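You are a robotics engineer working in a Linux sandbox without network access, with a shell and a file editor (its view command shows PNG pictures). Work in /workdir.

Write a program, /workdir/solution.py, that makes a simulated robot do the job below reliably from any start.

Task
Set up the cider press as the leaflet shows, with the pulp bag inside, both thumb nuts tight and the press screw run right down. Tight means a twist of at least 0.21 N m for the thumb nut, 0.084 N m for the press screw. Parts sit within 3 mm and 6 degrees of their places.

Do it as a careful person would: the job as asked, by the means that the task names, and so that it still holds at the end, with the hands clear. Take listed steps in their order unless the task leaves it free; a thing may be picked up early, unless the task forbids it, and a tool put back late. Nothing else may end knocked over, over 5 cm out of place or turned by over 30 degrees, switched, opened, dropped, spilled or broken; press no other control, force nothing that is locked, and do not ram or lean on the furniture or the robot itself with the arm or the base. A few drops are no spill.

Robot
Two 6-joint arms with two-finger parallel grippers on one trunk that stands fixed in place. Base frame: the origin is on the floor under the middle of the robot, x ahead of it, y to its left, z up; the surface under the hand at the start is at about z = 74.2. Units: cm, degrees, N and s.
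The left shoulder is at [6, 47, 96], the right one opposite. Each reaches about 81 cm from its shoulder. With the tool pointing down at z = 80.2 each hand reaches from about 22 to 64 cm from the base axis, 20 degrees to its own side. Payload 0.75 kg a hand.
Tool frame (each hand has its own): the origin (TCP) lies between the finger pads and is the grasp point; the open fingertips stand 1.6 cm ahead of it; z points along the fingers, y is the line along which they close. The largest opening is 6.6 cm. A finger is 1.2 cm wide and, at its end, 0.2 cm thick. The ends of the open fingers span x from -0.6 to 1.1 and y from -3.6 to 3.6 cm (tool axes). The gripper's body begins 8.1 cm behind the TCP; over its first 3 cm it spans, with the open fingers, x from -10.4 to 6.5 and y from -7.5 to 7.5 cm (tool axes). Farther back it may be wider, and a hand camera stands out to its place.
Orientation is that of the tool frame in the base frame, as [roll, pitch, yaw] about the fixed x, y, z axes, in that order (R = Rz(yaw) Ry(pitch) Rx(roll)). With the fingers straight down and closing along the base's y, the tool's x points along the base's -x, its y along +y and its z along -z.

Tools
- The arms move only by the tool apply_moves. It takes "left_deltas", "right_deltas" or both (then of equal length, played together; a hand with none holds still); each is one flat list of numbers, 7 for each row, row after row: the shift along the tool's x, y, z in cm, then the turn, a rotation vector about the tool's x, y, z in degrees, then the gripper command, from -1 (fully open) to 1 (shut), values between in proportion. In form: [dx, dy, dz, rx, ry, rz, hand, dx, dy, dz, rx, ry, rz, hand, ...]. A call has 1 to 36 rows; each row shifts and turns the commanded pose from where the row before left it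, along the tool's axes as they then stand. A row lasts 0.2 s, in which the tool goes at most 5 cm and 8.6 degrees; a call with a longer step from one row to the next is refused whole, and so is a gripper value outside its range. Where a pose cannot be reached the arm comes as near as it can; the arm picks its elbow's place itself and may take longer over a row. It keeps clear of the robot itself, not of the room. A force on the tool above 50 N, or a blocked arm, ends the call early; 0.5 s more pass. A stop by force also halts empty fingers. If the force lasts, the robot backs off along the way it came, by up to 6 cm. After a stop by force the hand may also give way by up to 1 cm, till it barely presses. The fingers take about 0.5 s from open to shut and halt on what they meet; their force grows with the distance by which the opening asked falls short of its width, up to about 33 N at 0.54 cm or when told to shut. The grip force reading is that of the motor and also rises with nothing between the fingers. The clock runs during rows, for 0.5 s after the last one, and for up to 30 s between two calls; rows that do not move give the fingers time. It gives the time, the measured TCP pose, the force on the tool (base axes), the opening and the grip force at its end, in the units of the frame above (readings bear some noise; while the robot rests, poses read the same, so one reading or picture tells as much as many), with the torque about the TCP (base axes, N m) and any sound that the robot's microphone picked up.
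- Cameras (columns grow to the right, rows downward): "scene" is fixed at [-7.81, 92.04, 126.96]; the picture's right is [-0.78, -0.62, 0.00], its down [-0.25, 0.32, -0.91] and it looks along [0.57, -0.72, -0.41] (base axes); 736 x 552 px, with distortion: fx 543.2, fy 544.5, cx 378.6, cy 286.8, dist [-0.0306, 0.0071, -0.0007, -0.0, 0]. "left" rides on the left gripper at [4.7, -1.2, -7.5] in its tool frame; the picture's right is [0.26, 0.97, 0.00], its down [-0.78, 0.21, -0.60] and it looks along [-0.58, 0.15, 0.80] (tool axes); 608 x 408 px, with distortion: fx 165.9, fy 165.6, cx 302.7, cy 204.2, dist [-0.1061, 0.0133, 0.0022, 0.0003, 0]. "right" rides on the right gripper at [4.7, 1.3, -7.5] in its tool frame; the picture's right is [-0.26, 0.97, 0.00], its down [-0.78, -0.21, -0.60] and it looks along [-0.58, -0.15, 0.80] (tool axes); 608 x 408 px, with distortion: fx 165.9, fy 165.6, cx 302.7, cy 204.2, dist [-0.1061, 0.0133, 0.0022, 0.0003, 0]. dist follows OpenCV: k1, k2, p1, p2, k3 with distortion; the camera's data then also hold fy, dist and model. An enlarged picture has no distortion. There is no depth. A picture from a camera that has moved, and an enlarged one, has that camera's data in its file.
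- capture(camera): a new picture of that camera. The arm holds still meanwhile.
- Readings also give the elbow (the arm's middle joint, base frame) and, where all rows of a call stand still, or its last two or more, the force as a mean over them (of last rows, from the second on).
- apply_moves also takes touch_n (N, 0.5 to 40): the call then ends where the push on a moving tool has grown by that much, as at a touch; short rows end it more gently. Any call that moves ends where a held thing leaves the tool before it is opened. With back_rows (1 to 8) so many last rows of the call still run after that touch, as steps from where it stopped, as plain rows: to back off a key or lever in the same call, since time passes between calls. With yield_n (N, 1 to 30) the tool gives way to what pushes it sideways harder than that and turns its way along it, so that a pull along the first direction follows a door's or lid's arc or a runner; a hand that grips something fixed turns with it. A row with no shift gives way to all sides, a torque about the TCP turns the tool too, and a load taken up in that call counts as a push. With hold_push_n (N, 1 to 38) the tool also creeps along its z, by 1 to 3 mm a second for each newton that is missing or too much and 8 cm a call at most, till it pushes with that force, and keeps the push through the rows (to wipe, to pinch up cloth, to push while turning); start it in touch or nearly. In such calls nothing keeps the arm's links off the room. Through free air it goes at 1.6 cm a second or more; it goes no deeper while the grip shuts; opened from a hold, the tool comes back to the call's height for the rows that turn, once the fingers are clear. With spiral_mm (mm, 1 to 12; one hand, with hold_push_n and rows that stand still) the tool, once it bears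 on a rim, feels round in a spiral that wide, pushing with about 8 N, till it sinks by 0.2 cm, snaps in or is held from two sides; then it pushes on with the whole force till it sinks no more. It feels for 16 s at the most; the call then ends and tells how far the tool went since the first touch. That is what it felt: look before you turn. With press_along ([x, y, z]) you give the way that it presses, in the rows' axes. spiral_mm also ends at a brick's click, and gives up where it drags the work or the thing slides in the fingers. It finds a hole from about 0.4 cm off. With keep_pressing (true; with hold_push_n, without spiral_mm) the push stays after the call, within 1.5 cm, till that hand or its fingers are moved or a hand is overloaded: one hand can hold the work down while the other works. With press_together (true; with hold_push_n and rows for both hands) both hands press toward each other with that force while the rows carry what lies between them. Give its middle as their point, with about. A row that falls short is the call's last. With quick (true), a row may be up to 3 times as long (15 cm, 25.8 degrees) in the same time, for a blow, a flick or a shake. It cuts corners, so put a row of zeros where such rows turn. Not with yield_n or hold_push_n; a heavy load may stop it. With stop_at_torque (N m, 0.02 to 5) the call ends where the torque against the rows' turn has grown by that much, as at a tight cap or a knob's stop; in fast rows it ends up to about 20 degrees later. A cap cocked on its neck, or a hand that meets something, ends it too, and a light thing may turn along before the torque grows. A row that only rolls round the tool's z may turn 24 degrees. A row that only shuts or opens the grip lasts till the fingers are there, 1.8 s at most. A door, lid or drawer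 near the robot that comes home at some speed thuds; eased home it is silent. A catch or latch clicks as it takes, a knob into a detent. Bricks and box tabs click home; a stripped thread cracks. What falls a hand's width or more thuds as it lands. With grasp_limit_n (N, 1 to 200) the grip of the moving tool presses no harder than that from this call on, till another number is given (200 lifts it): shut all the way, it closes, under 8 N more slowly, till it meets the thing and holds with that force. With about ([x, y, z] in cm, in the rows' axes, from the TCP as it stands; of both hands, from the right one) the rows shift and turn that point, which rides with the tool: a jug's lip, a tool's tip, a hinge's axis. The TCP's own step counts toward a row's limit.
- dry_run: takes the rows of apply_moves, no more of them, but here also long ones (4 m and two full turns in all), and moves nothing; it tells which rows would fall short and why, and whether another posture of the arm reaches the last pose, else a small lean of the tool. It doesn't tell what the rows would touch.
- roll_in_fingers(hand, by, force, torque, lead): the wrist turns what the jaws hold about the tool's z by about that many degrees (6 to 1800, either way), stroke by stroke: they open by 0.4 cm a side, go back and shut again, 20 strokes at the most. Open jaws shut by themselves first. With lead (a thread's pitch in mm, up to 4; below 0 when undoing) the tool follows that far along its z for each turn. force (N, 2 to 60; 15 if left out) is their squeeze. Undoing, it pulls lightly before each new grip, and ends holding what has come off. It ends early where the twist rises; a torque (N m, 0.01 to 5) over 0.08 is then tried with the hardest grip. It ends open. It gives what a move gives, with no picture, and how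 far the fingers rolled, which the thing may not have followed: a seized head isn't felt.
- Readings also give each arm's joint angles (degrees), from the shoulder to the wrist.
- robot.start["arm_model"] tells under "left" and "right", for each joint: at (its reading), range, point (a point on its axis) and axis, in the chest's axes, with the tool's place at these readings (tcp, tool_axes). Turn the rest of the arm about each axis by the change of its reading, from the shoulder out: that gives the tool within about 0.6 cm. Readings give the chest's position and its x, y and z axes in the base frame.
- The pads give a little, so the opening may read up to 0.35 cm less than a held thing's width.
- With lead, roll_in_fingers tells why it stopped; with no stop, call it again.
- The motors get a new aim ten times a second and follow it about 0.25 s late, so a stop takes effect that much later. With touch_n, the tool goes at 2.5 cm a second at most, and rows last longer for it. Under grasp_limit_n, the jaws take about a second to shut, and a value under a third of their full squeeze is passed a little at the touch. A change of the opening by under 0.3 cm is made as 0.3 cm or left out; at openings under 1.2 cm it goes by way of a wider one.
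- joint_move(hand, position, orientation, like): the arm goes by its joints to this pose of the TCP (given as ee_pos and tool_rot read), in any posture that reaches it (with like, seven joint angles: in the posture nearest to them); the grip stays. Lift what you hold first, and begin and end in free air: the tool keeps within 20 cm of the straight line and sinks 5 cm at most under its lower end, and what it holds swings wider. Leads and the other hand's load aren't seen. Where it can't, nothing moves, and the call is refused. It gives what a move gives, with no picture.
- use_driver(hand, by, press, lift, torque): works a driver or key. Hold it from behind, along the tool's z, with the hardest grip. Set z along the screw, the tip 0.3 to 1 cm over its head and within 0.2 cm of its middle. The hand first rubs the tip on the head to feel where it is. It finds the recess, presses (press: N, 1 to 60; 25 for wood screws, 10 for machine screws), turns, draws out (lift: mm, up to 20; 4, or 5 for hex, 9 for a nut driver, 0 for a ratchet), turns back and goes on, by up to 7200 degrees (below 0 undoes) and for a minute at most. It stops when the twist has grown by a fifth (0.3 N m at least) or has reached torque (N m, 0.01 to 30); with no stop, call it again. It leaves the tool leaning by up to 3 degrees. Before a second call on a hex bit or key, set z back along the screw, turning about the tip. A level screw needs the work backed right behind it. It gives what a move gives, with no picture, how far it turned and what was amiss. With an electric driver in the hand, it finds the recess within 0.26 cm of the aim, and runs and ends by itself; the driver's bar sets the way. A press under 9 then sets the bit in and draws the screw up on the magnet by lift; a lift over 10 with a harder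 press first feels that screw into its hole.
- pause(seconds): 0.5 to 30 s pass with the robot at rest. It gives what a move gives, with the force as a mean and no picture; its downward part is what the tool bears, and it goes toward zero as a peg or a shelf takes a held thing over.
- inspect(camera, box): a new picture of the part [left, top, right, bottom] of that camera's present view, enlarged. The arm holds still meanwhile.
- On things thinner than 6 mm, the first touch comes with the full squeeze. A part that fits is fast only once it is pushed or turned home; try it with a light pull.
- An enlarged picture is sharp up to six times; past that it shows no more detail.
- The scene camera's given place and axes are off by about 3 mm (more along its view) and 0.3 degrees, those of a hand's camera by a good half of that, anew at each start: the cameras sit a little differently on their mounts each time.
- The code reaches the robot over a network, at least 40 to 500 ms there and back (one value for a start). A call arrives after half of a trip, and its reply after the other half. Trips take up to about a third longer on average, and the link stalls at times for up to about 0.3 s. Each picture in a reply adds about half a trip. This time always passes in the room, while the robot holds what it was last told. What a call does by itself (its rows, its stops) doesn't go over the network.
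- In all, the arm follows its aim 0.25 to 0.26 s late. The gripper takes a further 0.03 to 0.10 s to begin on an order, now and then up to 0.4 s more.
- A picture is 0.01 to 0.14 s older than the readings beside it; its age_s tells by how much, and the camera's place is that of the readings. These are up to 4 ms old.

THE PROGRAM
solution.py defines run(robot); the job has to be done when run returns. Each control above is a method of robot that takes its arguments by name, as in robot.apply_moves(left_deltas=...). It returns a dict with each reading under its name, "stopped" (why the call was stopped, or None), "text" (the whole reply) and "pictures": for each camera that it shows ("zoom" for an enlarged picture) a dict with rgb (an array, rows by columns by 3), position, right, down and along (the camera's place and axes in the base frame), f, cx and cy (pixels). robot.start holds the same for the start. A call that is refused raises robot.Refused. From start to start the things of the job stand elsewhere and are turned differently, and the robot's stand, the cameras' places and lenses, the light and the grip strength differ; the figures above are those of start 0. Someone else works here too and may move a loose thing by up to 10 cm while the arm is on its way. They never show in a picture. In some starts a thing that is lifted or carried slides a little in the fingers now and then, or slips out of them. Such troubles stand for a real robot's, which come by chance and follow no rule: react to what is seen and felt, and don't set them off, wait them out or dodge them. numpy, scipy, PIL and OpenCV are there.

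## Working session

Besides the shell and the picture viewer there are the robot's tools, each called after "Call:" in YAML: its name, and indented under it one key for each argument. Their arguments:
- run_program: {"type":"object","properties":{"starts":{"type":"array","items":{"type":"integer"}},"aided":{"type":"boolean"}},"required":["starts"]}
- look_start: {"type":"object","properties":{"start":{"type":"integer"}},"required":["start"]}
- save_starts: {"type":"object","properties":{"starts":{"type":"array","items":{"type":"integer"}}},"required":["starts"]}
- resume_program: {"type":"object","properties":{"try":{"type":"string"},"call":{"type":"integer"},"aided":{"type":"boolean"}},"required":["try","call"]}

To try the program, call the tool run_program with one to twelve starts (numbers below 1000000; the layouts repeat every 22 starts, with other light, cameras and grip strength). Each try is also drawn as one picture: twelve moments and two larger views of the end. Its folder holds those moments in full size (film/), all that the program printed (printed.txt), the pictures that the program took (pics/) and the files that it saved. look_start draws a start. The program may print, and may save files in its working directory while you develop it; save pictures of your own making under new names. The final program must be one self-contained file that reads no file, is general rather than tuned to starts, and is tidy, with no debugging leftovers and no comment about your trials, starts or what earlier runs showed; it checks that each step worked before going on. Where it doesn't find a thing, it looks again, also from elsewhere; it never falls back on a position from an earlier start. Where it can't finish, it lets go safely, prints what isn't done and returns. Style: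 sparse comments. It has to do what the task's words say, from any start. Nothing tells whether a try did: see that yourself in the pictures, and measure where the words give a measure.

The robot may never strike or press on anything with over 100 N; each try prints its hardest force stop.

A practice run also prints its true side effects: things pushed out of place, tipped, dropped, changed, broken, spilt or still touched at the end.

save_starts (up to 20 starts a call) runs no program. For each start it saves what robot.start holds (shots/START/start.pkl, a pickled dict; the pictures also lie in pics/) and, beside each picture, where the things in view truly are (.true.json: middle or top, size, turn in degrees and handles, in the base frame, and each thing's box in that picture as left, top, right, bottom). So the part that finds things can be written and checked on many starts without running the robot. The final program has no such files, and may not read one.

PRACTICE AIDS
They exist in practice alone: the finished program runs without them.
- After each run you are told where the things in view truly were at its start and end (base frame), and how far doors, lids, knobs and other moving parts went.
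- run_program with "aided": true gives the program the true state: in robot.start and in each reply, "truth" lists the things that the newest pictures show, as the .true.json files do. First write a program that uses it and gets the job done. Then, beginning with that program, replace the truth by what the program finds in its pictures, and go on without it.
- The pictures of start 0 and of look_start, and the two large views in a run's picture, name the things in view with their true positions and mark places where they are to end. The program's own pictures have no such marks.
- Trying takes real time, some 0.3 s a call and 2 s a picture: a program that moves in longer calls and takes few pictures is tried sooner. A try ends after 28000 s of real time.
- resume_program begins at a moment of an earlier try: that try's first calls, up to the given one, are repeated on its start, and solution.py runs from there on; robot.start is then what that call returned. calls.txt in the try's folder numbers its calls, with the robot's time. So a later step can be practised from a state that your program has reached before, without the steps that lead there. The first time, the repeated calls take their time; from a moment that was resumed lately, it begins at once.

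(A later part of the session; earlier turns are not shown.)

```bash
cd /workdir && sed -n 1,260p src/i_hands.py
```

```text
class Grip:
    """A hold on a part: the point between the pads, how far ahead of the TCP it lies, and the hand's axes."""

    def __init__(self, point, width, tilt=0.0, ahead=0.0, way=0.0, play=1.8, lie=np.eye(3), lean=0.0, skew=0.0,
                 favour=0.0):
        self.point, self.width, self.ahead, self.play = point, width, ahead, play
        self.axes = lie.T @ downward(point, tilt, way)[:3, :3]
        self.lean = shift(z=ahead) @ frame(turn([lean, 0, 0] + skew * downward(point, tilt)[2, :3])) @ shift(z=-ahead)
        self.cost = tilt / 25 + abs(lean) / 3 + abs(skew) / 10 - favour

    def pose(self, scale):
        return frame(self.axes, np.multiply(self.point, scale)) @ shift(z=-self.ahead) @ self.lean

    def way_back(self, T):
        across = (T @ inv(self.lean))[:3, 1]
        return -T[:3, 2] if T[2, 2] > -0.52 else unit(UP - across * across[2])

    def opening(self, scale):
        return min(self.width * scale + self.play, 6.6)


def low_grip(y, floor, width, tilt, favour=0.0):
    """A grip whose fingertips just clear the floor."""
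    return Grip((0, y, floor + 0.25 + 0.6 * np.cos(tilt * RAD) + np.sin(tilt * RAD)), width, tilt, 1.05, favour=favour)


def cross_grips(rest, points, axis, width, tilts=(0, 15, 30, 45, 56)):
    """Grips from above across a limb, along this axis, of a part that rests thus."""
    return [Grip(at(inv(rest), [x, y, max(z, low_grip(0, 0, 0, tilt).point[2])]), width, tilt, 1.05,
                 heading(rest[:3, axis]) + way, 1.3 + abs(skew) / 12, rest[:3, :3], skew=skew)
            for x, y, z in at(rest, points) for tilt in tilts for way in (0, 180) for skew in about(28 * (tilt > 40), 28)]


TILTS = (0, 15, 30)
# The grips by which the left hand fits each part, and all those by which a hand can take it.
GRIPS = {"stave": [Grip((0, 0, STAVE_LENGTH - 0.3), 0.96, 15, way=180, play=2.0)],
         "hoop": [low_grip(y, 0.75, 1.65, tilt) for tilt in TILTS for y in (-5.6, 5.6)],
         "bag": [low_grip(0, 9.7, 1.9, tilt, tilt / 7) for tilt in (*TILTS, 42, 52)],
         "plate": [low_grip(0, 0.85, 4.4, tilt) for tilt in TILTS],
         "beam": [low_grip(0, 0, 2.92, tilt) for tilt in TILTS]
         + [Grip((0, 0, 1.15), 2.92, ahead=1.05, play=1.2, lean=lean) for lean in (-11, 11)],
         "nut": [low_grip(0, 0.15, 2.9, 0)],
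         "screw": [Grip((0, 0, 0), 2.68, ahead=0.8)]}
HANDLES = {"stave": GRIPS["stave"] + [Grip((0, 0, STAVE_LENGTH - 6.5), 0.96, 62, play=2.0, favour=6)]
           + [Grip((0, 0, STAVE_LENGTH - 0.9), width, tilt, 1.05, way, 1.3, favour=-1.5)
              for width, way in ((0.96, 0), (2.5, 90)) for tilt in (-18, 0, 18)]
           + [grip for rest, width in zip(RESTS["stave"], (2.5, 0.96))
              for grip in cross_grips(rest, [(0, 0, z) for z in (4.5, 2.6, 1.0)], 2, width)],
           "hoop": GRIPS["hoop"] + cross_grips(RESTS["hoop"][1], [(0, 6.33, 0.6)], 0, 0.25, TILTS),
           "bag": GRIPS["bag"],
           "plate": GRIPS["plate"] + [low_grip(0, 0.85, 4.4, 45)],
           "beam": GRIPS["beam"] + [grip for rest, width in zip(RESTS["beam"], (2.92, 1.5, 2.92))
                                    for grip in cross_grips(rest, [(-7, 0, 0.75), (7, 0, 0.75)], 0, width, (25, 45))],
           "nut": [low_grip(0, 0, 2.9, tilt) for tilt in (*TILTS, 40, 52)],
           "screw": [grip for spin in (-7, 7) for points, axis, width in (([(0, 0, z) for z in (-6, -7.5, -8.7)], 2, 1.22),
                                                                          ([(x, 0, 0) for x in (-3.1, 3.1)], 0, 0.8))
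                     for grip in cross_grips(lying(85, 0, spin, 1.34), points, axis, width)]}


class Hands(Bench):
    def best_turn(self, arm, part, T, G, opening, rise=3.0, ignore=(), roll=None, step=0):
        """Merit of the best of the part's like turns at T, for a hand that holds it at G, and that turn."""
        best = (-1000, -1000, np.eye(4))
        for like in part.likes(step):
            E = T @ like @ G
            if E[2, 2] < -0.25:
                merit = self.merit(arm, E, (part, *ignore), opening) + min(arm.spare(moved(E, rise * UP)) - 5, 0)
                merit -= 0 if roll is None else abs(arm.joints_for(E)[5] - roll) / 3
                strain = 0.3 * part.heavy * norm(flat(at(E, [0, 0, -arm.links[2]]) - arm.shoulder))
                best = max(best, (merit - strain, merit, like), key=lambda choice: choice[0])
        return best[1:]

    def rate(self, arm, part, T, grip):
        return self.best_turn(arm, part, T, grip.pose(self.scale), grip.opening(self.scale), ignore=self.belief.arms)[0]

    def plan_grip(self, arm, part, grips, goal=None, rise=3.0):
        """The best grip for taking the part from where it is and setting it at the goal, and the merit of taking it."""
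        best = (-np.inf, -np.inf, None)
        for grip in sorted(grips, key=lambda grip: grip.cost):
            if best[0] > -1.5 - grip.cost:
                break
            merit = self.rate(arm, part, part.pose(), grip)
            score = merit - grip.cost + 3 * min(merit + 5, 0)
            if goal is not None and score > best[0]:
                score += self.best_turn(arm, part, goal, grip.pose(self.scale), grip.width + 0.8, rise, self.belief.arms)[0]
            best = max(best, (score, merit, grip), key=lambda choice: choice[0])
        return best[1:]

    def close_in(self, arm, T, point=(0, 0, 0), tolerance=0.1, way=UP):
        """Comes down to T in shrinking steps, until the point of the hand is over its place."""
        arm.glide(moved(T, 0.6 * way), 1.5)
        for _ in range(6):
            arm.glide(T, 1.0)
            miss = at(T, point) - at(arm.pose(), point)
            log("close_in", miss, gap(arm.pose(), T)[3:])
            if norm(miss - 0.7 * way * (miss @ way)) < tolerance:
                break

    def shut_on(self, arm, part, width):
        arm.fingers(0)
        log("grip", part.name, arm.opening, width * self.scale)
        if not -0.65 < arm.opening - width * self.scale < (0.6 if part is self.bag else 0.35):
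            raise Trouble(f"the {arm.side} hand missed the {part.name}")
        arm.held = arm.opening

    def attach(self, arm, part, grip):
        """Shuts the hand on the part, which the pads centre."""
        self.shut_on(arm, part, grip.width)
        G = grip.pose(self.scale) @ inv(grip.lean)
        slip, across = gap(G, inv(part.pose()) @ arm.pose()), G[:3, 1]
        slip = np.r_[slip[:3] - across * (slip[:3] @ across), across * (slip[3:] @ across)]
        part.put(arm, inv(nudge(G, slip)), IN_HAND)

    def sight(self, arm, part, doubt=NUDGED, marks=()):
        """Checks from where the hand is that the part, and what carries it, is still there."""
        parts = [part, *marks] + [part.parent] * isinstance(part.parent, Part)
        parts[-1].doubt(doubt * [1, 1, 1, 1, 1, parts[-1].period > 0])
        shares = self.belief.observe(arm, arm.picture(part.body(), 20), parts, 0.45)
        if shares[part] < 0.45:
            lost = parts[-1] if shares[parts[-1]] < 0.45 else part
            lost.known = False
            raise Trouble(f"the {lost.name} is not where it was")

    def pick(self, arm, part, grip):
        G, opening = grip.pose(self.scale), grip.opening(self.scale)
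        merit, like = self.best_turn(arm, part, part.pose(), G, opening)
        if merit < -12:
            raise Trouble(f"the {arm.side} hand cannot get at the {part.name}")
        part.relabel(like)
        arm.grip, way = 1 - opening / 3.3, grip.way_back(part.pose() @ G)
        posture = arm.joints_for(part.pose() @ G)
        for back in [5 * way + 7 * UP] * (part.parent is self.rack and arm is self.right) + [5 * way]:
            self.travel(arm, arm.within(moved(part.pose() @ G, back)), posture)
            self.sight(arm, part)
        self.close_in(arm, moved(part.pose() @ G, 2.2 * way), tolerance=0.2, way=way)
        self.sight(arm, part, JOGGED)
        self.close_in(arm, part.pose() @ G, (0, 0, 1), 0.12, way)
        if arm.off(part.pose() @ G) > 0.7:
            raise Trouble(f"the {arm.side} hand does not get down to the {part.name}")
        on_table = part.body()[:, 2].min() < self.table + 0.5
        self.attach(arm, part, grip)
        if part.heavy and on_table:
            self.draw_in(arm)
        way = self.way_up(arm, arm.pose()) if on_table else UP
        lift = next((k for k in (3.5, 7, 10) if self.clearance(arm, moved(arm.pose(), k * way)) > 0.3), 13)
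        arm.glide(arm.within(moved(arm.pose(), lift * way)), 1.2)

    def draw_in(self, arm):
        """Slides a heavy load toward the shoulder, which cannot raise it at full stretch."""
        T, home = moved(arm.pose(), 0.8 * UP), flat(arm.shoulder - arm.pose()[:3, 3])
        steps = [k * bearing(heading(home) + a) for a in about(60, 15) for k in (3, 6, 9, 12)]
        free = [d for d in steps if arm.spare(moved(T, d)) > 3 and self.clearance(arm, T, sweep=np.linspace(0, d, 6)[1:]) > 0.6]
        if free and norm(home) > 52:
            arm.glide(moved(T, min(free, key=lambda d: max(norm(home - d), 50) + 0.05 * norm(d))), 2.0)

    def let_go(self, arm, part, parent, sigma, play=0.8, rise=4.0):
        ground = shift(z=self.table) if parent is None else parent.pose()
        part.put(parent, inv(ground) @ part.pose(), sigma)
        arm.fingers(arm.held + play)
        arm.glide(arm.within(moved(arm.pose(), rise * UP)), 1.5)

    def check_hold(self, arm, part, marks=(), points=None):
        """Looks at a held part, with the marks beside it, and follows it if it has slid in the fingers."""
        belief, T, rocks = self.belief, part.local(), part is self.hoop
        part.doubt(IN_HAND * [1, 1, 1, 1 + 1.5 * rocks, 1, 1])
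        x, P = belief.x.copy(), belief.P.copy()
        share, *others = belief.observe(arm, arm.picture(part.body() if points is None else points, 14), [part, *marks]).values()
        if marks and max(others) < 0.4:
            self.base.known = False
            raise Trouble("the base is not where it was")
        if share < (0.75 if rocks else 0.62):
            first = (share + 0.08, belief.x, belief.P)
            belief.x, belief.P = x, P
            part.doubt(3 * IN_HAND)
            guesses = [gap(T, frame(turn([b, a, 0])) @ T) for a in about(40, 8) for b in about(8 * rocks, 8)]
            share = belief.best_fit(arm, arm.picture(part.body(), 45), [part, *marks], part.slot, guesses)
            log("slid", part.name, first[0] - 0.08, share, gap(T, part.local()))
            share, belief.x, belief.P = max(first, (share, belief.x, belief.P), key=lambda fit: fit[0])
        if share < 0.4:
            raise Trouble(f"the {part.name} does not show in the {part.parent.side} hand")

    def lower(self, arm, part, goal, depth, marks=(), push=0.4, foot=(0, 0, 0), roll=None, rim=0.0):
        """Lowers the held part to goal(), a seat this deep; gives how far it stayed above it.

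        A shallow seat that seems to be missed is compared with its rim, which is felt that far aside."""
        twist = self.best_turn(arm, part, goal(), inv(part.local()), arm.held + 0.8, depth + 1.5, (), roll, 5 * bool(roll))[1]

        def hand(height, aside=0):
            return moved(goal() @ twist @ inv(part.local()), height * UP + aside)

        def sink(height, aside=0, **options):
            arm.glide(hand(height, aside), 0.5, free=False, **options)
            return (at(part.pose(), foot) - at(goal() @ twist, foot))[2]

        self.travel(arm, arm.within(hand(depth + 2.0)))
        mouth, stuck = depth - 0.45 if depth else np.inf, False
        for attempt, aside in enumerate([0, 0, *circle(0.16, 4), *circle(0.3, 4) @ rz(45)]):
            self.base.doubt(JOGGED)
            for height, tolerance in ((1.1, 0.3), (0.4, 0.08)):
                self.check_hold(arm, part, marks, np.r_[part.body(), part.body(goal())])
                self.close_in(arm, hand(depth + height, aside), at(part.local(), foot), tolerance)
            short = sink(max(depth - 0.9, -push), aside)
            log("lower", part.name, attempt, short, depth, gap(arm.pose(), hand(short)), arm.force)
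            if short < mouth:
                if short > 1.2:
                    short = sink(0.6, touch_n=12)
                if short < 1.8 and depth > 0.9 - push:
                    short = sink(-push)
                log("seated", part.name, short, gap(arm.pose(), hand(short)), arm.force)
                if short < 0.6 or stuck:
                    return short
                stuck = True
            arm.glide(hand(depth + 1.1), 1.0)
            if rim and not attempt:
                aside = rim * arm.pose()[:3, 1]
                self.close_in(arm, hand(depth + 0.4, aside), at(part.local(), foot), 0.15)
                mouth = sink(depth - 0.9, aside) - 0.25
                log("rim", mouth + 0.25, arm.force)
                arm.glide(hand(depth + 1.1, aside), 1.0)
        raise Trouble(f"the {part.name} does not go in")

    def set_down(self, arm, part, spot):
        self.lower(arm, part, lambda: shift(z=self.table) @ spot, 0, push=0.25)
        self.let_go(arm, part, None, ON_TABLE)
        self.lay(part, spot)
        self.sight(arm, part, JOGGED)

    def apart(self, H, G):
        """The room between two hands that hold a part at H and G."""
        P = at(inv(H) @ G, self.left.shape(4))
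        return min(solid.distance(P).min() + (solid not in BODY) for solid in BODY + OPEN_FINGERS)

    def passing(self, part):
        """The grips from which the left hand can take the part over."""
        holds = [like @ grip.pose(self.scale) for like in part.likes() for grip in GRIPS[part.name]]
        return [grip for grip in self.handles(part) if any(self.apart(grip.pose(self.scale), G) > 1.5 for G in holds)]

    def handles(self, part):
        """The grips that touch the part with the pads alone."""
        return [grip for grip in HANDLES[part.name] if grip in GRIPS[part.name]
                or part.distance(at(grip.pose(self.scale), self.left.shape(grip.width * self.scale + 0.5)), np.eye(4)) > 0]

    def meeting(self, part):
        """Where both hands have room to hold the part that is in the right one, its like turn and the left's grip."""
        left, right = self.left, self.right
        holds = [(min(self.apart(inv(part.local() @ like), grip.pose(self.scale)) - 2, 0), like, grip)
                 for grip in GRIPS[part.name] for like in part.likes()]
        edge, choices, best = self.inland(), [], (-30, None)
        for room, like, grip in sorted(holds, key=lambda hold: -hold[0])[:4]:
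            H, G = inv(part.local() @ like), grip.pose(self.scale)
            for lean, x, y, way in product((0, 15, 30, 50, 70, 90), (25, 30, 35), (-3, 3), (75, 100)):
                R = rz(way) @ turn([0, lean, 0]) @ rz(-heading(H[:3, 2]))
                T = frame(R, [x, y, self.table + 30] - R @ G[:3, 3])
                spare = min(room, left.spare(T @ G @ shift(z=-6)) - 4, right.spare(T @ H @ shift(z=-7)))
                swing = angle(part.pose()[:3, :3] @ like[:3, 2], T[:3, 2])
                choices.append((10 * spare - swing / 30 + 0.2 * min(edge[cells(T[:3, 3])] - 12, 0), T, like, grip, H, G))
        for merit, T, like, grip, H, G in sorted(choices, key=lambda choice: -choice[0]):
            if merit > best[0]:
```

```bash
cd /workdir && sed -n 261,480p src/i_hands.py
```

```text
                merit += self.merit(right, T @ H, [left]) + self.merit(left, T @ G, [right, part])
                best = max(best, (merit, (T, like, grip)), key=lambda choice: choice[0])
        if best[1] is None:
            raise Trouble(f"the {part.name} cannot be handed over")
        return best[1]

    def hand_over(self, part):
        """The right hand holds the part at a place between the arms, and the left grips it there."""
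        left, right = self.left, self.right
        place, like, grip = self.meeting(part)
        part.relabel(like)
        G, left.grip = grip.pose(self.scale), 1 - grip.opening(self.scale) / 3.3
        self.park(left, 16 if part.name in ("stave", "screw") else 35)
        self.travel(right, place @ inv(part.local()))
        self.travel(left, part.pose() @ G @ shift(z=-5.5))
        part.doubt(IN_HAND * 1.7)
        for back in (2.6, 0):
            self.check_hold(left, part)
            T = part.pose() @ G @ shift(z=-back)
            self.close_in(left, T, tolerance=0.3 if back else 0.12, way=UP if T[2, 2] < -0.8 else -T[:3, 2])
        self.attach(left, part, grip)
        right.fingers(right.held + 2.2)
        right.glide(right.pose() @ shift(z=-7))
        self.travel(right, max((moved(right.pose(), [0, -10, z]) for z in (0, 4, 8)), key=lambda T: min(self.clearance(right, T), 3)))

    def spot_for(self, part, user, wanted, barred=np.inf):
        """An arm and its grips to lay the part on a free place from which the user takes it by a wanted grip, and that place."""
        if part.parent in self.belief.arms:
            G = inv(part.local())
            movers = [(part.parent, [Grip(G[:3, 3] / self.scale, part.parent.held, play=0.8, lie=turn([0, 180, 0]) @ G[:3, :3].T)])]
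        else:
            movers = [(arm, [grip for grip in self.handles(part) if self.rate(arm, part, part.pose(), grip) > -6])
                      for arm in (user, self.other(user))]
        others = np.concatenate([p.body() for p in self.belief.known if p is not part])
        room, away = np.minimum(np.minimum(distances(others) - 2.2, barred - 2.5), self.inland() - 2), distances(part.body())
        grid = np.mgrid[24:70, -55:65, 0:1].reshape(3, -1).T
        spare = np.array([user.stretch(p + (self.table + 3) * UP) for p in grid])

        def tilt(rest, grip):
            return min(angle((rest @ like @ grip.pose(1))[:3, 2], -UP) for like in part.likes(90 * (not part.period)))

        for rest in part.rests():
            takes = [grip for grip in wanted if tilt(rest, grip) < 65]
            able = [(arm, [grip for grip in grips if tilt(rest, grip) < 70]) for arm, grips in movers]
            choices, tried = [], []
            for a in range(0, 360, 360 if rest[2, 2] ** 2 > 0.9 and not part.period else 30) if takes else ():
                T = frame(rz(heading(part.pose()[:3, 0]) + a)) @ rest
                T = moved(T, -flat(part.body(T).mean(0)))
                under = cells(grid[:, None] + part.body(T))
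                least = room[under].min(1)
                cost = away[under].max(1) - 3 * np.minimum(least, 2.5) - 1.2 * np.minimum(spare, 4)
                good = (least >= 0) & (spare > 1 - max(tilt(rest, grip) for grip in takes) / 4) & (spare < 30)
                choices += [(c, a % 180 if rest[2, 2] > 0.9 else a, p, T) for c, p in zip(cost[good], grid[good])]
            for _, a, p, T in sorted(choices, key=lambda choice: choice[0]):
                if len(tried) < 40 and all(a != b or norm(p - q) > 2.5 for b, q in tried):
                    tried.append((a, p))
                    goal = moved(T, p + self.table * UP)
                    for arm, grips in able:
                        if self.can_hold(arm, part, goal, grips) and self.can_hold(user, part, goal, takes):
                            return arm, part, moved(T, p), grips
        return None

    def can_hold(self, arm, part, T, grips):
        return any(self.rate(arm, part, T, grip) > -4.5 for grip in grips)

    def shift_part(self, arm, part, spot, grips):
        self.park(self.other(arm))
        if part.parent is not arm:
            self.pick(arm, part, self.plan_grip(arm, part, grips, moved(spot, self.table * UP))[1])
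        self.set_down(arm, part, spot)

    def fetch(self, part, goal, rise=3.0):
        """Gets the part into the left hand: at once, from the right hand, or after laying it in a better place."""
        left, right, wanted = self.left, self.right, GRIPS[part.name]
        if not part.known:
            self.find_again(part, [goal])
        for _ in range(6):
            if part.parent is right:
                self.hand_over(part)
            if part.parent is left:
                return
            arm, (merit, grip) = left, self.plan_grip(left, part, wanted, goal, rise)
            passing = self.passing(part) if merit < -5.5 else []
            other = self.plan_grip(right, part, passing)
            if other[0] > merit:
                arm, (merit, grip) = right, other
            move = merit < -5.5 and (self.spot_for(part, left, wanted) or self.spot_for(part, right, passing)
                                     or self.spot_for(part, right if part is self.screw else left, self.handles(part)))
            log("fetch", part.name, arm.side, merit, bool(move))
            if move:
                self.shift_part(*move)
            elif merit > -12:
                self.park(self.other(arm), 16 if arm is right and part.point()[1] < -12 else 35)
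                self.pick(arm, part, grip)
            else:
                break
        raise Trouble(f"no hand can get at the {part.name}")

    def towed(self, hitch, way):
        """The base's poses, centimetre by centimetre, while its ring is drawn along a line at this bearing."""
        front, back = (flat(self.base.point(*r * bearing(hitch))) for r in (RING, -RING))
        for _ in range(36):
            along = unit(front - back) * RING * self.scale
            yield frame(rz(heading(along) - hitch), front - along + self.table * UP)
            front, back = front + bearing(way), front - 2 * along

    def ring_hold(self, T, hitch, flip):
        """The left hand on the ring of a base at T, leaning as far as its reach demands."""
        tip = at(T, (RING * bearing(hitch) + 3.0 * UP) * self.scale)
        for lean in range(0, 36, 2):
            R = turn(lean * bearing(heading(tip - self.left.shoulder) - 90)) @ T[:3, :3]
            E = frame(R, tip) @ downward((0, 0, 1.65), 0, hitch + flip)
            if self.left.spare(moved(E, 3 * UP)) > 6:
                break
        return E

    def tows(self, lack):
        """Ways to draw the base until nothing lacks, the cheapest first, with the parts that must make way."""
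        costs = {self.plate: 1.5, self.hoop: 2, self.beam: 2, self.bag: 2, **dict.fromkeys(self.nuts, 1)}
        things = [p for p in self.aboard(None) if p is not self.base]
        home, now, found = heading(self.left.shoulder - self.base.point()), distances(self.base.body()), []
        for hitch in (-126, -90, -54, 54, 90, 126):
            facing = heading(self.base.pose()[:3, 0]) + hitch
            for way in facing + np.arange(-50, 51, 10) if abs(wrap(facing - home)) < 75 else ():
                track = list(self.towed(hitch, way))
                end = next((k for k, T in enumerate(track) if lack(T) < -0.8), None)
                if not end:
                    continue
                swept = np.concatenate([self.base.body(T) for T in track[1:end + 1]])
                lane = distances(swept)
                blockers = [p for p in things if lane[cells(p.body())].min() < min(2.2, now[cells(p.body())].min())]
                cost = end / 15 + abs(way - facing) / 40 + 0.3 * max(15 - self.inland()[cells(track[end][:3, 3])], 0)
                if self.top[cells(swept[swept[:, 2] < self.table + 1])].mean() > 0.995 and all(p in costs for p in blockers):
                    found += [(cost + sum(costs[p] for p in moving), hitch, track[:end + 1], moving, swept)
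                              for moving in (blockers, blockers + [self.bag])[:1 + (self.bag in set(things) - set(blockers))]]
        return sorted(found, key=lambda tow: tow[0])

    def plan_tow(self, lack):
        left, base = self.left, self.base
        aboard = [base, self.right] + self.aboard(base)
        for _, hitch, track, blockers, swept in self.tows(lack):
            choices = []
            for flip in (-90, 90):
                poses = [self.ring_hold(T, hitch, flip) for T in track[::3] + track[-1:]]
                own = min(base.distance(at(E, BODY_CLOUD), T) for E, T in zip(poses, track[::3] + track[-1:]))
                choices.append((min(self.merit(left, E, aboard + blockers, 3.2) for E in poses) + 20 * min(own - 1.2, 0),
                                flip, np.concatenate([at(E, BODY_CLOUD) for E in poses])))
            merit, flip, hand = max(choices, key=lambda choice: choice[0])
            if merit < -5:
                continue
            moves, places = [], {part: part.start for part in blockers}
            for part in sorted(blockers, key=lambda p: -np.ptp(p.points[:, :2])):
                barred = np.r_[swept, hand[hand[:, 2] < part.body()[:, 2].max() + 2.5], right_of(0)]
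                move = self.spot_for(part, left, GRIPS[part.name], distances(barred))
                if move is None:
                    break
                moves.append(move)
                part.start = move[2]
            for part, start in places.items():
                part.start = start
            if len(moves) == len(blockers):
                return hitch, flip, track, moves
        return None

    def draw(self, hitch, flip, track):
        """Draws the base along the track by its ring, with as much force as it turns out to need."""
        left, base = self.left, self.base
        poses = [self.ring_hold(T, hitch, flip) for T in track]
        way, pull, press, done = unit(flat(gap(poses[0], poses[-1]))), 18.0, 4.0, 0
        for end in (*range(1, len(poses) - 1, 2), len(poses) - 1):
            force = pull * way - (press + 0.5 * pull * np.tan(angle(poses[end][:3, 2], -UP) * RAD)) * UP
            stopped = left.follow([left.pulling(E, force) for E in poses[done:end + 1]], free=False)
            lag, rise = gap(left.pose(), poses[end])[:3] @ np.c_[way, -UP]
            log("towed", end, pull, lag, left.force, left.opening, gap(left.pose(), poses[end])[2:])
            pull, press, done = np.clip(pull + 12 * lag, 0, 42), np.clip(press + 8 * rise, 0, 16), end
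            if stopped or lag > 3:
                break
        base.put(None, moved(track[done], -self.table * UP), [1.5, 1.5, 0.1, 0.2, 0.2, 5])
        left.glide(left.pose(), 1.0, free=False)
        return track[:done + 1]

    def tow(self, lack):
        """Draws the base toward the left arm until lack(its pose) is gone."""
        left, base = self.left, self.base
        for _ in range(12):
            plan = lack(base.pose()) > 0.5 and (self.plan_tow(lack) or self.plan_tow(lambda T: lack(T) - 0.6 * lack(base.pose())))
            if not plan:
                break
            hitch, flip, track, moves = plan
            log("tow", hitch, len(track), track[-1][:3, 3], flip, [(m[0].side, m[1].name, m[2][:2, 3]) for m in moves])
            for move in moves:
                self.shift_part(*move)
            self.park(self.right)
            left.fingers(3.2)
            self.travel(left, self.viewpoint(left, base))
            self.sight(left, base)
            if norm(base.point() - track[0][:3, 3]) > 1.5:
                continue
            self.travel(left, moved(self.ring_hold(base.pose(), hitch, flip), 3.5 * UP))
            self.sight(left, base)
            self.close_in(left, moved(self.ring_hold(base.pose(), hitch, flip), 2.3 * UP), tolerance=0.2)
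            self.close_in(left, self.ring_hold(base.pose(), hitch, flip), tolerance=0.25)
            left.fingers(0)
            log("rim", left.opening)
            track = self.draw(hitch, flip, track)
            left.fingers(3.2)
            left.glide(left.within(moved(left.pose(), 4 * UP)), 1.5)
            left.glide(left.within(moved(left.pose(), 15 * UP)))
            self.travel(left, self.viewpoint(left, base))
            guesses = [gap(track[-1], T @ frame(rz(a))) for T in track[::-3] for a in about(16, 8)]
            self.belief.best_fit(left, left.picture(np.r_[base.body(), base.body(track[0])], 10), [base], base.slot, guesses)
            self.sight(left, base, JOGGED)
            log("base at", base.point(), heading(base.pose()[:3, 0]), heading(track[-1][:3, 0]), lack(base.pose()))
        if lack(base.pose()) > 2:
            raise Trouble("the base does not come within reach")
```

```bash
cd /workdir && cat src/j_job.py
```

```text
# ---------------------------------------------------------------- the job

BASKET_TOP = POCKET_FLOOR + STAVE_LENGTH + 0.23
BAG_LEVEL, PLATE_LEVEL = 2.6, 12.55
# For a seated part: the share of its edges that shows, and how far it may seem aside, proud and askew.
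SEATS = {"stave": (0.7, 0.4, 0.4, 4), "hoop": (0.75, 0.17, 0.25, 2.2), "bag": (0.4, 0.8, 0.9, 6),
         "plate": (0.6, 0.17, 0.35, 4.5), "beam": (0.8, 0.3, 0.3, 2)}
NUT_TORQUE, SCREW_TORQUE = 0.21, 0.084


class Job(Hands):
    def __init__(self, robot):
        super().__init__(robot)
        self.failures, self.friction = dict.fromkeys(self.staves, 0), 0.03

    def lack(self, T):
        """Centimetres by which the left arm falls short of the work on a base at T."""
        points = [*circle(5.33, 10, RING_TOP + STAVE_LENGTH + 1), (-POST, 0, STUD_TOP + 3), (POST, 0, STUD_TOP + 3),
                  (0, 0, POST_TOP + 2.8 + SCREW_LENGTH)]
        return -min(map(self.left.stretch, at(T, np.array(points) * self.scale)))

    def make_room(self):
        """Moves the nuts out of the middle of the table and draws the base there."""
        for nut in sorted(self.nuts, key=lambda nut: -nut.point()[1]) * 2:
            move = nut.point()[1] < 32 and (self.spot_for(nut, self.left, GRIPS["nut"], distances(right_of(34)))
                                            or self.spot_for(nut, self.left, HANDLES["nut"][:3]))
            if move:
                self.shift_part(*move)
        self.tow(self.lack)
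        apart = distances(self.base.body()) - 5
        for nut in self.nuts:
            move = apart[cells(nut.point())] < 3 and self.spot_for(nut, self.left, GRIPS["nut"], apart)
            if move:
                self.shift_part(*move)

    def place(self, seat):
        return self.base.pose() @ self.base.sized(seat)

    def tap(self, part, point):
        """Presses on a point of the part with the shut fingers."""
        left = self.left
        left.fingers(0)
        poses = [frame(left.aimed(point, tilt, 0, roll), point) @ shift(-0.2, 0, -1.65) for tilt in (0, 15) for roll in about(90, 30)]
        T = max(poses, key=lambda T: self.merit(left, moved(T, 2 * UP)))
        self.travel(left, moved(T, 2.5 * UP))
        self.close_in(left, moved(T, 0.8 * UP), tolerance=0.15)
        left.glide(moved(T, -2 * UP), 0.5, free=False, touch_n=12)
        log("tap", part.name, (left.pose() - T)[2, 3], left.force)
        left.glide(left.within(moved(T, 4 * UP)), 1.5)
        left.fingers(4)

    def centre(self, part, seat, beyond):
        """Draws a part to the middle of its seat, and this far on, by shutting the fingers where they would hold it there."""
        left, way = self.left, unit(flat(self.place(seat)[:3, 3] - part.point()))
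        opening = min(GRIPS[part.name][0].width * self.scale + 3, 6.6)
        holds = [frame(rz(heading(way) + a), beyond * way) @ grip.pose(self.scale) for grip in GRIPS[part.name] for a in (-90, 90)]
        G = max((G for G in holds if G[:3, 3] @ way < 1),
                key=lambda G: self.merit(left, moved(G, self.place(seat)[:3, 3]), [part, *self.staves], opening) - 3 * G[2, 2])
        left.grip = 1 - opening / 3.3
        self.travel(left, moved(G, self.place(seat)[:3, 3] + 4 * UP))
        self.sight(left, part, JOGGED)
        self.close_in(left, moved(G, self.place(seat)[:3, 3] + 2.2 * UP), tolerance=0.2)
        self.close_in(left, moved(G, self.place(seat)[:3, 3]), (0, 0, 1), 0.06)
        left.fingers(0, 10)
        left.fingers(opening)
        left.glide(left.within(moved(left.pose(), 4 * UP)), 1.5)

    def misfit(self, part, seat):
        """How far the part is beside its seat and above it, and by how many degrees it is askew."""
        T = inv(self.base.pose()) @ part.pose()
        likes = part.likes(2 * (not part.period or part is self.screw))
        d = min((gap(self.base.sized(seat), T @ like) for like in likes), key=lambda d: norm(d[3:]))
        return np.array([norm(d[:2]), abs(d[2]), norm(d[3:])])

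    def at_seat(self, part, seat):
        return part.known and part.parent not in self.belief.arms and (self.misfit(part, seat) < (1, 1.3, 11)).all()

    def measure(self, part, seat):
        """Finds how a part lies that was left at its seat; the hoop may ride on the staves."""
        left, base, left_at, loose = self.left, self.base, part.pose(), part in (self.hoop, self.plate)
        rides = ((0.3, 0.4, 4), (0.8, 0.7, 8), (1.7, 0.4, 20)) * (part is self.hoop)
        guesses = [0] + [np.r_[aside * bearing(a) + rise * UP, tilt * bearing(a + 90)]
                         for aside, rise, tilt in rides for a in range(0, 360, 45)]
        for from_afar in (False, True)[loose:]:
            part.put(base, base.sized(seat), ASKEW if loose else 1.5 * SEATED)
            if from_afar:
                self.travel(left, self.viewpoint(left, part))
            view = left.picture(base.body(), 5) if loose else left.picture(part.body(), 30)
            share = self.belief.best_fit(left, view, [part, base], part.slot, guesses)
            likeness = Sight(left, view).likeness(left, [part])
            log("check_seat", part.name, int(from_afar), share, likeness, self.misfit(part, seat))
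            if share > SEATS[part.name][0] and likeness > 0.05:
                return
        part.known = False
        self.find_again(part, [left_at])

    def settle(self, part, seat, tops):
        """Checks the part in its seat, presses it home on the highest of its tops and centres it."""
        limits = np.array(SEATS[part.name][1:])
        for attempt in range(7):
            self.measure(part, seat)
            aside, proud, askew = misfit = self.misfit(part, seat)
            if (misfit < limits * (1 + 0.25 * max(attempt - 2, 0))).all():
                if part.parent is not self.base:
                    part.put(self.base, self.base.sized(seat), SEATED)
                return
            if not self.at_seat(part, seat):
                break
            if part in (self.hoop, self.plate) and (proud < limits[1] and askew < limits[2] or askew > 6 and attempt % 2):
                self.centre(part, seat, 0.4 if askew > 6 else 0.2 * (part is self.hoop))
            else:
                self.tap(part, max((part.point(*top) for top in tops), key=lambda p: p[2]))
        raise Trouble(f"the {part.name} is not in its seat")

    def mount(self, part, seat, mouth, tops, marks=(), push=0.4, fall=0.0):
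        """Takes the part to its seat on the base, which it enters at the height of the mouth; it may slide the last way alone."""
        if not self.at_seat(part, seat):
            goal, depth = seat @ shift(z=fall), (mouth - seat[2, 3] - fall) * self.scale
            self.fetch(part, self.place(goal), depth + 1.5)
            self.lower(self.left, part, lambda: self.place(goal), depth, [self.base, *marks], push)
            self.let_go(self.left, part, self.base, 4 * SEATED)
        self.settle(part, seat, tops)

    def fit_stave(self, pocket):
        """Takes a stray stave before those in the rack, and those from the right; one that has proved hard comes last."""
        stave = min(self.failures, key=lambda s: (s not in self.left.load() + self.right.load(), self.failures[s] // 2,
                                                  s.parent is self.rack, round(s.start[0, 3] / 2) * self.rack.pose()[1, 0]))
        try:
            self.mount(stave, pocket @ shift(z=POCKET_FLOOR), RING_TOP, [(0, 0, 0), (0, 0, STAVE_LENGTH)])
        except Trouble as trouble:
            self.failures[stave] += not isinstance(trouble, Dropped) and stave.parent is not self.base
            raise
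        del self.failures[stave]

    def tighten(self, torque):
        """Turns on by degrees with the hardest grip; tells whether the part bears the torque, with some to spare."""
        left, wanted, felt = self.left, 1.3 * torque + 0.04 + self.friction, [0]
        left.fingers(0)
        while min(felt[-2:]) < wanted and len(felt) < (30 if max(felt) > torque else 10) and left.command[5] < 171:
            left.roll(left.command[5] + np.clip((wanted - left.torque) / 0.06, 0.6, 2))
            log("probe", left.command[5] - left.q[5], left.q[5], left.torque)
            felt.append(left.torque)
        left.roll(left.q[5] + left.play[5])
        return min(felt[-2:]) >= wanted or np.median(felt[-9:]) > 1.15 * torque + 0.02 + self.friction

    def take_again(self, part, lowest):
        """Grips a part on its thread anew, with the wrist turned back."""
        left, grip = self.left, GRIPS[part.name][0]
        G, left.grip = grip.pose(self.scale), 1 - grip.opening(self.scale) / 3.3
        part.relabel(self.best_turn(left, part, part.pose(), G, grip.opening(self.scale), roll=-150)[1])
        if norm((part.pose() @ G - left.pose())[:3, 3]) > 4:
            self.travel(left, moved(part.pose() @ G, 2.5 * UP))
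        else:
            left.roll(left.joints_for(part.pose() @ G)[5])
            self.friction += 0.3 * (abs(left.torque) - self.friction)
        self.sight(left, part, JOGGED, [self.beam])
        log("height", part.local()[:3, 3] / self.scale, self.friction)
        self.close_in(left, moved(part.pose() @ G, max(lowest * self.scale - part.local()[2, 3], 0) * UP), tolerance=0.1)
        self.shut_on(left, part, grip.width)
        left.glide(moved(left.pose(), -0.15 * UP), 1.0, free=False)

    def leave_on_thread(self, part, x, T):
        left, T = self.left, inv(self.base.pose()) @ T
        part.put(self.base, frame(rz(heading(T[:3, 0])), [x * self.scale, 0, T[2, 3]]), [0.04, 0.04, 0.2, 0.5, 0.5, 8 * (part.period > 0)])
        left.fingers(GRIPS[part.name][0].opening(self.scale))
        left.glide(left.within(moved(left.pose(), 2.4 * UP)), 1.5)

    def run_down(self, part, x, mouth, lowest, length, rim, torque):
        """Enters the part's tip, this far below it, in its thread, and turns it down until it bears the torque.

        A part that binds while it is still high is cocked, and is backed off."""
        left, base, seat = self.left, self.base, shift(x, 0, mouth - 0.6 + length)
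        if not (part.known and part.parent not in self.belief.arms and (self.misfit(part, seat) < (0.7, 3, 8)).all()):
            self.fetch(part, self.place(seat))
            self.park(self.right)
            self.lower(left, part, lambda: self.place(seat), 0.6, [base, self.beam], 0.3, -length * self.scale * UP, -150, rim)
            if part in self.nuts and angle(left.pose()[:3, 2], -UP) > 3:
                log("regrip", angle(left.pose()[:3, 2], -UP))
                self.leave_on_thread(part, x, part.pose())
        part.put(base, inv(base.pose()) @ part.pose(), SEATED)
        binds = 0
        for count in range(30):
            if left.grip < 1:
                self.take_again(part, lowest)
            hold, high = inv(left.pose()) @ part.pose(), part.local()[2, 3] / self.scale > (lowest + seat[2, 3]) / 2 + 0.15
            stopped = left.roll(155, 12, stop_at_torque=0.12, grasp_limit_n=16) or left.torque > 0.12
            log("stroke", part.name, count, stopped, high, left.q[5], left.torque, left.opening, left.force, left.pose()[:3, 3])
            if stopped and high and binds < 3:
                stopped, binds = False, binds + 1
                left.roll(-165, 12)
            tight = stopped and self.tighten(torque)
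            self.leave_on_thread(part, x, left.pose() @ hold)
            if tight:
                self.sight(left, part, JOGGED, [self.beam])
                log("tight at", part.local()[2, 3] / self.scale - lowest)
                return
        raise Trouble(f"the {part.name} does not come tight")

    def steps(self):
        yield "finding the base", self.calibrate
        yield "finding the kit", self.find_kit
        yield "drawing the base within reach", self.make_room
        for k, pocket in enumerate(POCKETS):
            yield f"stave {k + 1}", self.fit_stave, pocket
        yield ("the hoop", self.mount, self.hoop, shift(z=BASKET_TOP - HOOP_HEIGHT), BASKET_TOP - 0.23,
               circle(5.6, 12, HOOP_HEIGHT), (), 0.1, 1.05)
        yield "the pulp bag", self.mount, self.bag, shift(z=BAG_LEVEL), BASKET_TOP, [(0, 0, 11.87)], [self.hoop], 0.15
        yield "the plate", self.mount, self.plate, shift(z=PLATE_LEVEL), BASKET_TOP, circle(1.5, 6, PLATE_HEIGHT), [self.hoop], 0
        yield "the beam", self.mount, self.beam, shift(z=POST_TOP), STUD_TOP, circle(8, 2, BEAM_HEIGHT)
        for k, x in enumerate((POST, -POST)):
            yield f"thumb nut {k + 1}", self.run_down, self.nuts[k], x, STUD_TOP, POST_TOP + BEAM_HEIGHT, 0, 0.9, NUT_TORQUE
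        yield ("the press screw", self.run_down, self.screw, 0, POST_TOP + 1.84, PLATE_LEVEL + PLATE_HEIGHT + SCREW_LENGTH,
               SCREW_LENGTH, 1.15, SCREW_TORQUE)
        yield "clearing the hands", self.free_hands

    def free_hands(self):
        """Lets go of what stands firm, draws both hands back and sets down what they carry."""
        arms = sorted(self.belief.arms, key=lambda arm: len(arm.load()))
        for arm in arms:
            if arm.grip == 1 and not arm.load():
                arm.fingers(arm.opening + 1.3)
        for arm in arms:
            try:
                if self.bag not in arm.load():
                    self.park(arm)
            except Trouble:
                arm.glide(arm.within(moved(arm.pose() @ shift(z=-3), 6 * UP)), 1.5)
                self.park(arm)
        if self.back < np.inf and not self.base.known:
            self.find_again(self.base)
        for arm in arms:
            for part in arm.load():
                move = self.spot_for(part, arm, self.handles(part))
                if move:
                    self.shift_part(*move)

    def recover(self):
        self.free_hands()
        if self.back < np.inf:
            self.travel(self.left, self.viewpoint(self.left, self.base))
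            self.sight(self.left, self.base)
            for part in (self.rack, self.hoop, self.bag, self.plate, self.beam, *self.nuts, self.screw):
                if not part.known:
                    self.find_again(part)
            if self.aboard(self.base):
                self.tow(lambda T: self.lack(T) - 1)

    def persist(self, step, *arguments, tries=12):
        """Does a step, and after a mishap puts things right and begins it again; tells whether it is done."""
        for attempt in range(tries):
            try:
                if attempt:
                    self.recover()
                step(*arguments)
                return True
            except Exception as mishap:
                log("MISHAP", mishap)
                print(f"{mishap}.")
        return False


def run(robot):
    job = Job(robot)
    steps = list(job.steps())
    while steps and job.persist(*steps[0][1:]):
        steps.pop(0)
    if steps:
        job.persist(job.free_hands, tries=1)
        print("Not done:", ", ".join(step[0] for step in steps))
    else:
        print("The press is set up.")
```

```bash
cd /workdir && cat dev/harness.py | cut -c1-260; cat dev/lg.sh dev/ed.py dev/off.py tmp/raw.py dev/mont.py
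```

```text
# ================================================================ DEV HARNESS
import sys, os, pickle, time, io
sys.path.insert(0, '/workdir/dev')
import dbg
cv2.setNumThreads(1)
np.set_printoptions(precision=2, suppress=True, linewidth=200)
class _P(pickle.Pickler):
    def persistent_id(s, o):
        if isinstance(o, type) and globals().get(o.__name__) is o and o.__module__ == View.__module__: return ('c', o.__name__)
        if isinstance(o, Rec) or getattr(o, 'is_robot', False) is True: return ('r', '')
class _U(pickle.Unpickler):
    robot = None
    def persistent_load(s, p): return globals()[p[1]] if p[0] == 'c' else s.robot
def dump(o, path):
    with open(path, 'wb') as f: _P(f).dump(o)
def load(path, robot=None):
    u = _U(open(path, 'rb')); u.robot = robot; return u.load()
_vi = View.__init__
def _vinit(s, picture): _vi(s, picture); s.pic = picture
def _vset(s, st): _vinit(s, st[0]); s.__dict__.update(st[1])
View.__init__ = _vinit; View.__setstate__ = _vset
View.__getstate__ = lambda s: (s.pic, {k: v for k, v in s.__dict__.items() if k not in ('pic', 'rgb', 'smooth', 'gx', 'gy', 'maps')})
class Rec:
    n = 0; t = 0; truth = None; stage = ''
    def __init__(s, robot): s.r = robot; s.start = robot.start; s.Refused = robot.Refused; s.log = open('replies.txt', 'w'); s.t0 = time.time()
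    def __getattr__(s, name):
        def f(**k):
            Rec.n += 1
            try: r = getattr(s.r, name)(**k)
            except s.Refused as e: print('REFUSED', Rec.n, name, e); raise
            Rec.t = r.get('time', Rec.t); Rec.truth = r.get('truth', Rec.truth); Rec.last = r
            notes = [l for l in r['text'].split('\n') if l and not l.startswith(('stops so far', 'time', 'left_', 'right_', 'chest', 'left joints', 'right joints', 'truth', 'picture', 'Picture'))] if name not in ('capture', 'inspect') else []
            if notes: log('  !', name, ' | '.join(notes)[:400])
            return r
        return f
_logf = None
def log(*a):
    global _logf
    if _logf is None: _logf = open('log.txt', 'w') if os.getcwd().startswith('/workdir/runs') else sys.stdout
    if a[0] == 'tight way': a = (*a, why2(sys._getframe(1).f_locals))
    if a[0] == 'MISHAP':
        import traceback
        a = ('MISHAP', repr(a[1]), '>'.join('%s:%d' % (x.name, x.lineno) for x in traceback.extract_tb(a[1].__traceback__)[1:]), why(a[1]))
        if SAVE: dump(sys._getframe(1).f_locals['self'], 'mh_%04d.pkl' % Rec.n)
    print('#%d t%.0f' % (Rec.n, Rec.t), *a, file=_logf, flush=True)
_obs = Belief.observe; _depth = [0]; SAVE = os.getcwd().startswith('/workdir/runs'); _k = [0]
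def _observe(s, arm, view, parts, *a, **k):
    if _depth[0] or not parts: return _obs(s, arm, view, parts, *a, **k)
    _k[0] += 1; tag = 'ob/%04d_%03d' % (Rec.n, _k[0])
    if SAVE: os.makedirs('ob', exist_ok=True); dump((s, arm, view, parts, a, k), tag + '.pkl')
    pre = {p: inv(arm.pose()) @ p.pose() for p in parts}; R = arm.pose()[:3, :3]
    _depth[0] += 1
    try: r = _obs(s, arm, view, parts, *a, **k)
    finally: _depth[0] -= 1
    def d(p):
        g = gap(pre[p], inv(arm.pose()) @ p.pose()); return np.r_[R @ g[:3], R @ g[3:]]
    log('  ob', _k[0], arm.side[0], 'f%d' % view.f[0], *['%s %.2f %s%s' % (p.name, r[p], d(p), terr(p)) for p in parts])
    if SAVE:
        im = dbg.overlay(view, s.trace(arm, view, parts).values(), 1.5)
        cv2.putText(im, ' '.join('%s %.2f' % (p.name, r[p]) for p in parts), (4, 18), 0, .6, (0, 0, 255), 2); cv2.imwrite(tag + '.jpg', im)
    return r
Belief.observe = _observe
_fol = Arm.follow; MOVES = []
def _follow(s, path, free=True, **o):
    q0, c0, w0 = s.q.copy(), s.command.copy(), s.way.copy()
    plan = DROPS.get(Rec.stage)
    if plan and s.load() and s.grip == 1 and free and norm(gap(s.pose(), s.pose(path[-1]))[:3]) > 2.9:
        plan[0] -= 1
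        if plan[0] <= 0:
            _fol(s, path[:max(1, int(len(path) * (1 + plan.pop(0))))]); part = s.load()[0]
            log('INJECT', part.name, part.body().mean(0) - s.belief.table * UP)
            s.fingers(min(s.held + 2, 6.6)); s.fingers(0); return 'still held'
    r = _fol(s, path, free, **o)
    e = gap(s.pose(path[-1]), s.pose())
    log('mv', s.side[0], len(path), s.pose()[:3, 3], 'err', e[:3], 'dq', path[-1] - q0, 'qerr', s.q - path[-1], 'F', s.force.round(0), r or '')
    if SAVE:
        with open('moves.pkl', 'ab') as f: pickle.dump(dict(side=s.side, q0=q0, c0=c0, w0=w0, path=np.array(path), q=s.q, way=s.way, play=s.play, free=free, F=s.force), f)
    return r
Arm.follow = _follow
def terr(p):
    P = np.concatenate([at(s.T, s.points) for s in p.solids]); c = p.point(*(P.min(0) + P.max(0)) / 2); ts = tru(p.name)
    if not ts: return ''
    t = min(ts, key=lambda t: norm(t[0] - c)); m = t[0]
    if p.name == 'base': m = m + 0.79 * p.belief.scale * bearing(t[1] + 90)
    return ' TE%s tilt %s/%.0f' % (c - m, t[2], angle(p.pose()[:3, 2], UP)) if norm(m - c) < 12 else ''
def tru(name):
    return [(np.array(t['centre']), t['yaw'], t['tilt']) for t in Rec.truth or [] if name in t['name']]
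NAMES = ['cal', 'kit', 'tow'] + ['s%d' % k for k in range(10)] + ['hoop', 'bag', 'plate', 'beam', 'nut0', 'nut1', 'screw', 'end']
SKIP, LAST, DROPS = (), 'end', {}
def _identify(s, arm, part, sights, middle, hints=(), _g=Bench.identify):
    if SAVE: dump((s, arm, part, sights, middle, hints, Rec.truth), 'id_%04d_%s.pkl' % (Rec.n, part.name))
    r = _g(s, arm, part, sights, middle, hints); log('found', part.name, part.known and terr(part)); return r
Bench.identify = _identify
def _survey(s, _g=Bench.survey):
    r = _g(s)
    if SAVE and s.surveys > 1: dump((s, r, Rec.truth), 'sv_%04d.pkl' % Rec.n)
    return r
Bench.survey = _survey
def _trial(s, arm, part, T, sights, _t=Bench.trial):
    _depth[0] += 1
    try: r = _t(s, arm, part, T, sights)
    finally: _depth[0] -= 1
    log('     trial', terr(part)); return r
Bench.trial = _trial
def run(robot):
    fresh = robot.start['time'] < 0.01; robot = Rec(robot); first = 0
    if fresh: J = Job(robot)
    else:
        f, *rest = open('/workdir/dev/resume.txt').read().split(); J = load(f, robot); J.__class__ = Job
        _, n, stage = os.path.basename(f)[:-4].split('_'); Rec.n = int(n)
        first = NAMES.index(rest[0]) if rest else NAMES.index(stage) + 1
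        if 'PATCH' in globals(): PATCH(J)
    for name, step in list(zip(NAMES, J.steps()))[first:NAMES.index(LAST) + 1]:
        if name in SKIP: continue
        Rec.stage = name
        ok = J.persist(*step[1:], **({'tries': TRIES} if 'TRIES' in globals() else {}))
        log('STAGE', name, ok, 'cpu %.0f' % time.process_time()); dump(J, 'cp_%04d_%s.pkl' % (Rec.n, name if ok else 'fail'))
        if not ok:
            print('FAILED', name)
            if not DROPS or name in NAMES[:3] or not J.persist(J.free_hands, tries=1): break
def why(e):
    tb = e.__traceback__
    while tb.tb_next: tb = tb.tb_next
    L = tb.tb_frame.f_locals
    return why2(L) if tb.tb_frame.f_code.co_name == 'travel' else ''
def why2(L):
    J, arm = L['self'], L['arm']
    def who(T):
        P = at(T, arm.shape()); c = min([(t.distance(P), getattr(t, 'name', 'arm')) for t in J.belief.parts + [J.other(arm)] if getattr(t, 'known', 1) and getattr(t, 'parent', 0) is not arm], key=lambda c: c[0])
        return '%s %s %.1f/%.1f room %.0f' % (T[:3, 3].round(0), c[1], c[0], J.clearance(arm, T), arm.spare(T))
    s = 'best %.1f\n start %s %s\n end %s %s' % (L['best'][0], who(L['ends'][0][0]), arm.q.round(0), who(L['T']), arm.joints_for(L['T']).round(0))
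    if L['best'][1]: s += '\n mid ' + who(min(map(arm.pose, L['best'][1]), key=lambda T: J.clearance(arm, T))) + ' minroom %.0f' % min(map(arm.room, L['best'][1]))
    return s.replace('\n', ';')
#!/bin/bash
# lg.sh run from-pattern [grep -v pattern] [width]
sed -n "/$2/,\$p" /workdir/runs/$1/log.txt | grep '^#' | sed 's/dq .* F/F/; s/array//g; s/  */ /g; s/\[ /[/g; s/ \]/]/g; s/\([0-9]\.[0-9][0-9][0-9]\)[0-9]*/\1/g; s/; the commanded pose is now the measured one//; s/Traceback.*//' | grep -v "${3:-^$}" | cut -c1-${4:-230}
def sub(f,*pairs):
    f='/workdir/src/'+f+'.py' if '/' not in f else f
    s=open(f).read()
    for a,b in pairs:
        assert s.count(a)==1,(f,s.count(a),a)
        s=s.replace(a,b)
    open(f,'w').write(s)
def span(f,a,b,new):
    f='/workdir/src/'+f+'.py' if '/' not in f else f
    s=open(f).read();i=s.index(a);j=s.index(b,i+1) if b else len(s)
    open(f,'w').write(s[:i]+new+s[j:])
import sys; sys.path.insert(0,'/workdir/dev')
from dbg import *
exec(source()+open('/workdir/dev/harness.py').read())
import sys; sys.path.insert(0,'/workdir/dev')
from off import *
import glob
ims=[]
for a in sys.argv[2:]:
    run,k=a.split(':'); f=glob.glob('runs/%s/ob/*_%03d.pkl'%(run,int(k)))[0]
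    b,arm,view,parts,_,_=load(f); im=cv2.resize(view.pic['rgb'][...,::-1],(760,510),interpolation=cv2.INTER_CUBIC); cv2.putText(im,a,(4,18),0,.6,(0,0,255),2); ims.append(im)
c=int(sys.argv[1])
while len(ims)%c: ims.append(ims[0]*0)
cv2.imwrite('tmp/a.png',np.vstack([np.hstack(ims[i:i+c]) for i in range(0,len(ims),c)]))
import sys,cv2,numpy as np,glob,os
def mont(files,out,cols=2,w=608):
    ims=[]
    for f in files:
        im=cv2.imread(f) if isinstance(f,str) else f
        h=int(w*408/608)
        s=min(w/im.shape[1],h/im.shape[0]);im=cv2.resize(im,None,fx=s,fy=s,interpolation=cv2.INTER_AREA)
        c=np.zeros((h,w,3),np.uint8);c[:im.shape[0],:im.shape[1]]=im[:h,:w]
        if isinstance(f,str): cv2.putText(c,os.path.basename(f)[:-4],(4,h-6),0,.5,(0,255,255),1)
        ims.append(c)
    while len(ims)%cols: ims.append(np.zeros_like(ims[0]))
    cv2.imwrite(out,np.vstack([np.hstack(ims[i:i+cols]) for i in range(0,len(ims),cols)]))
if __name__=='__main__':
    a=sys.argv[1:];cols=int(a[0]);w=int(a[1]);mont(a[2:],'/workdir/tmp/a.png',cols,w)
```

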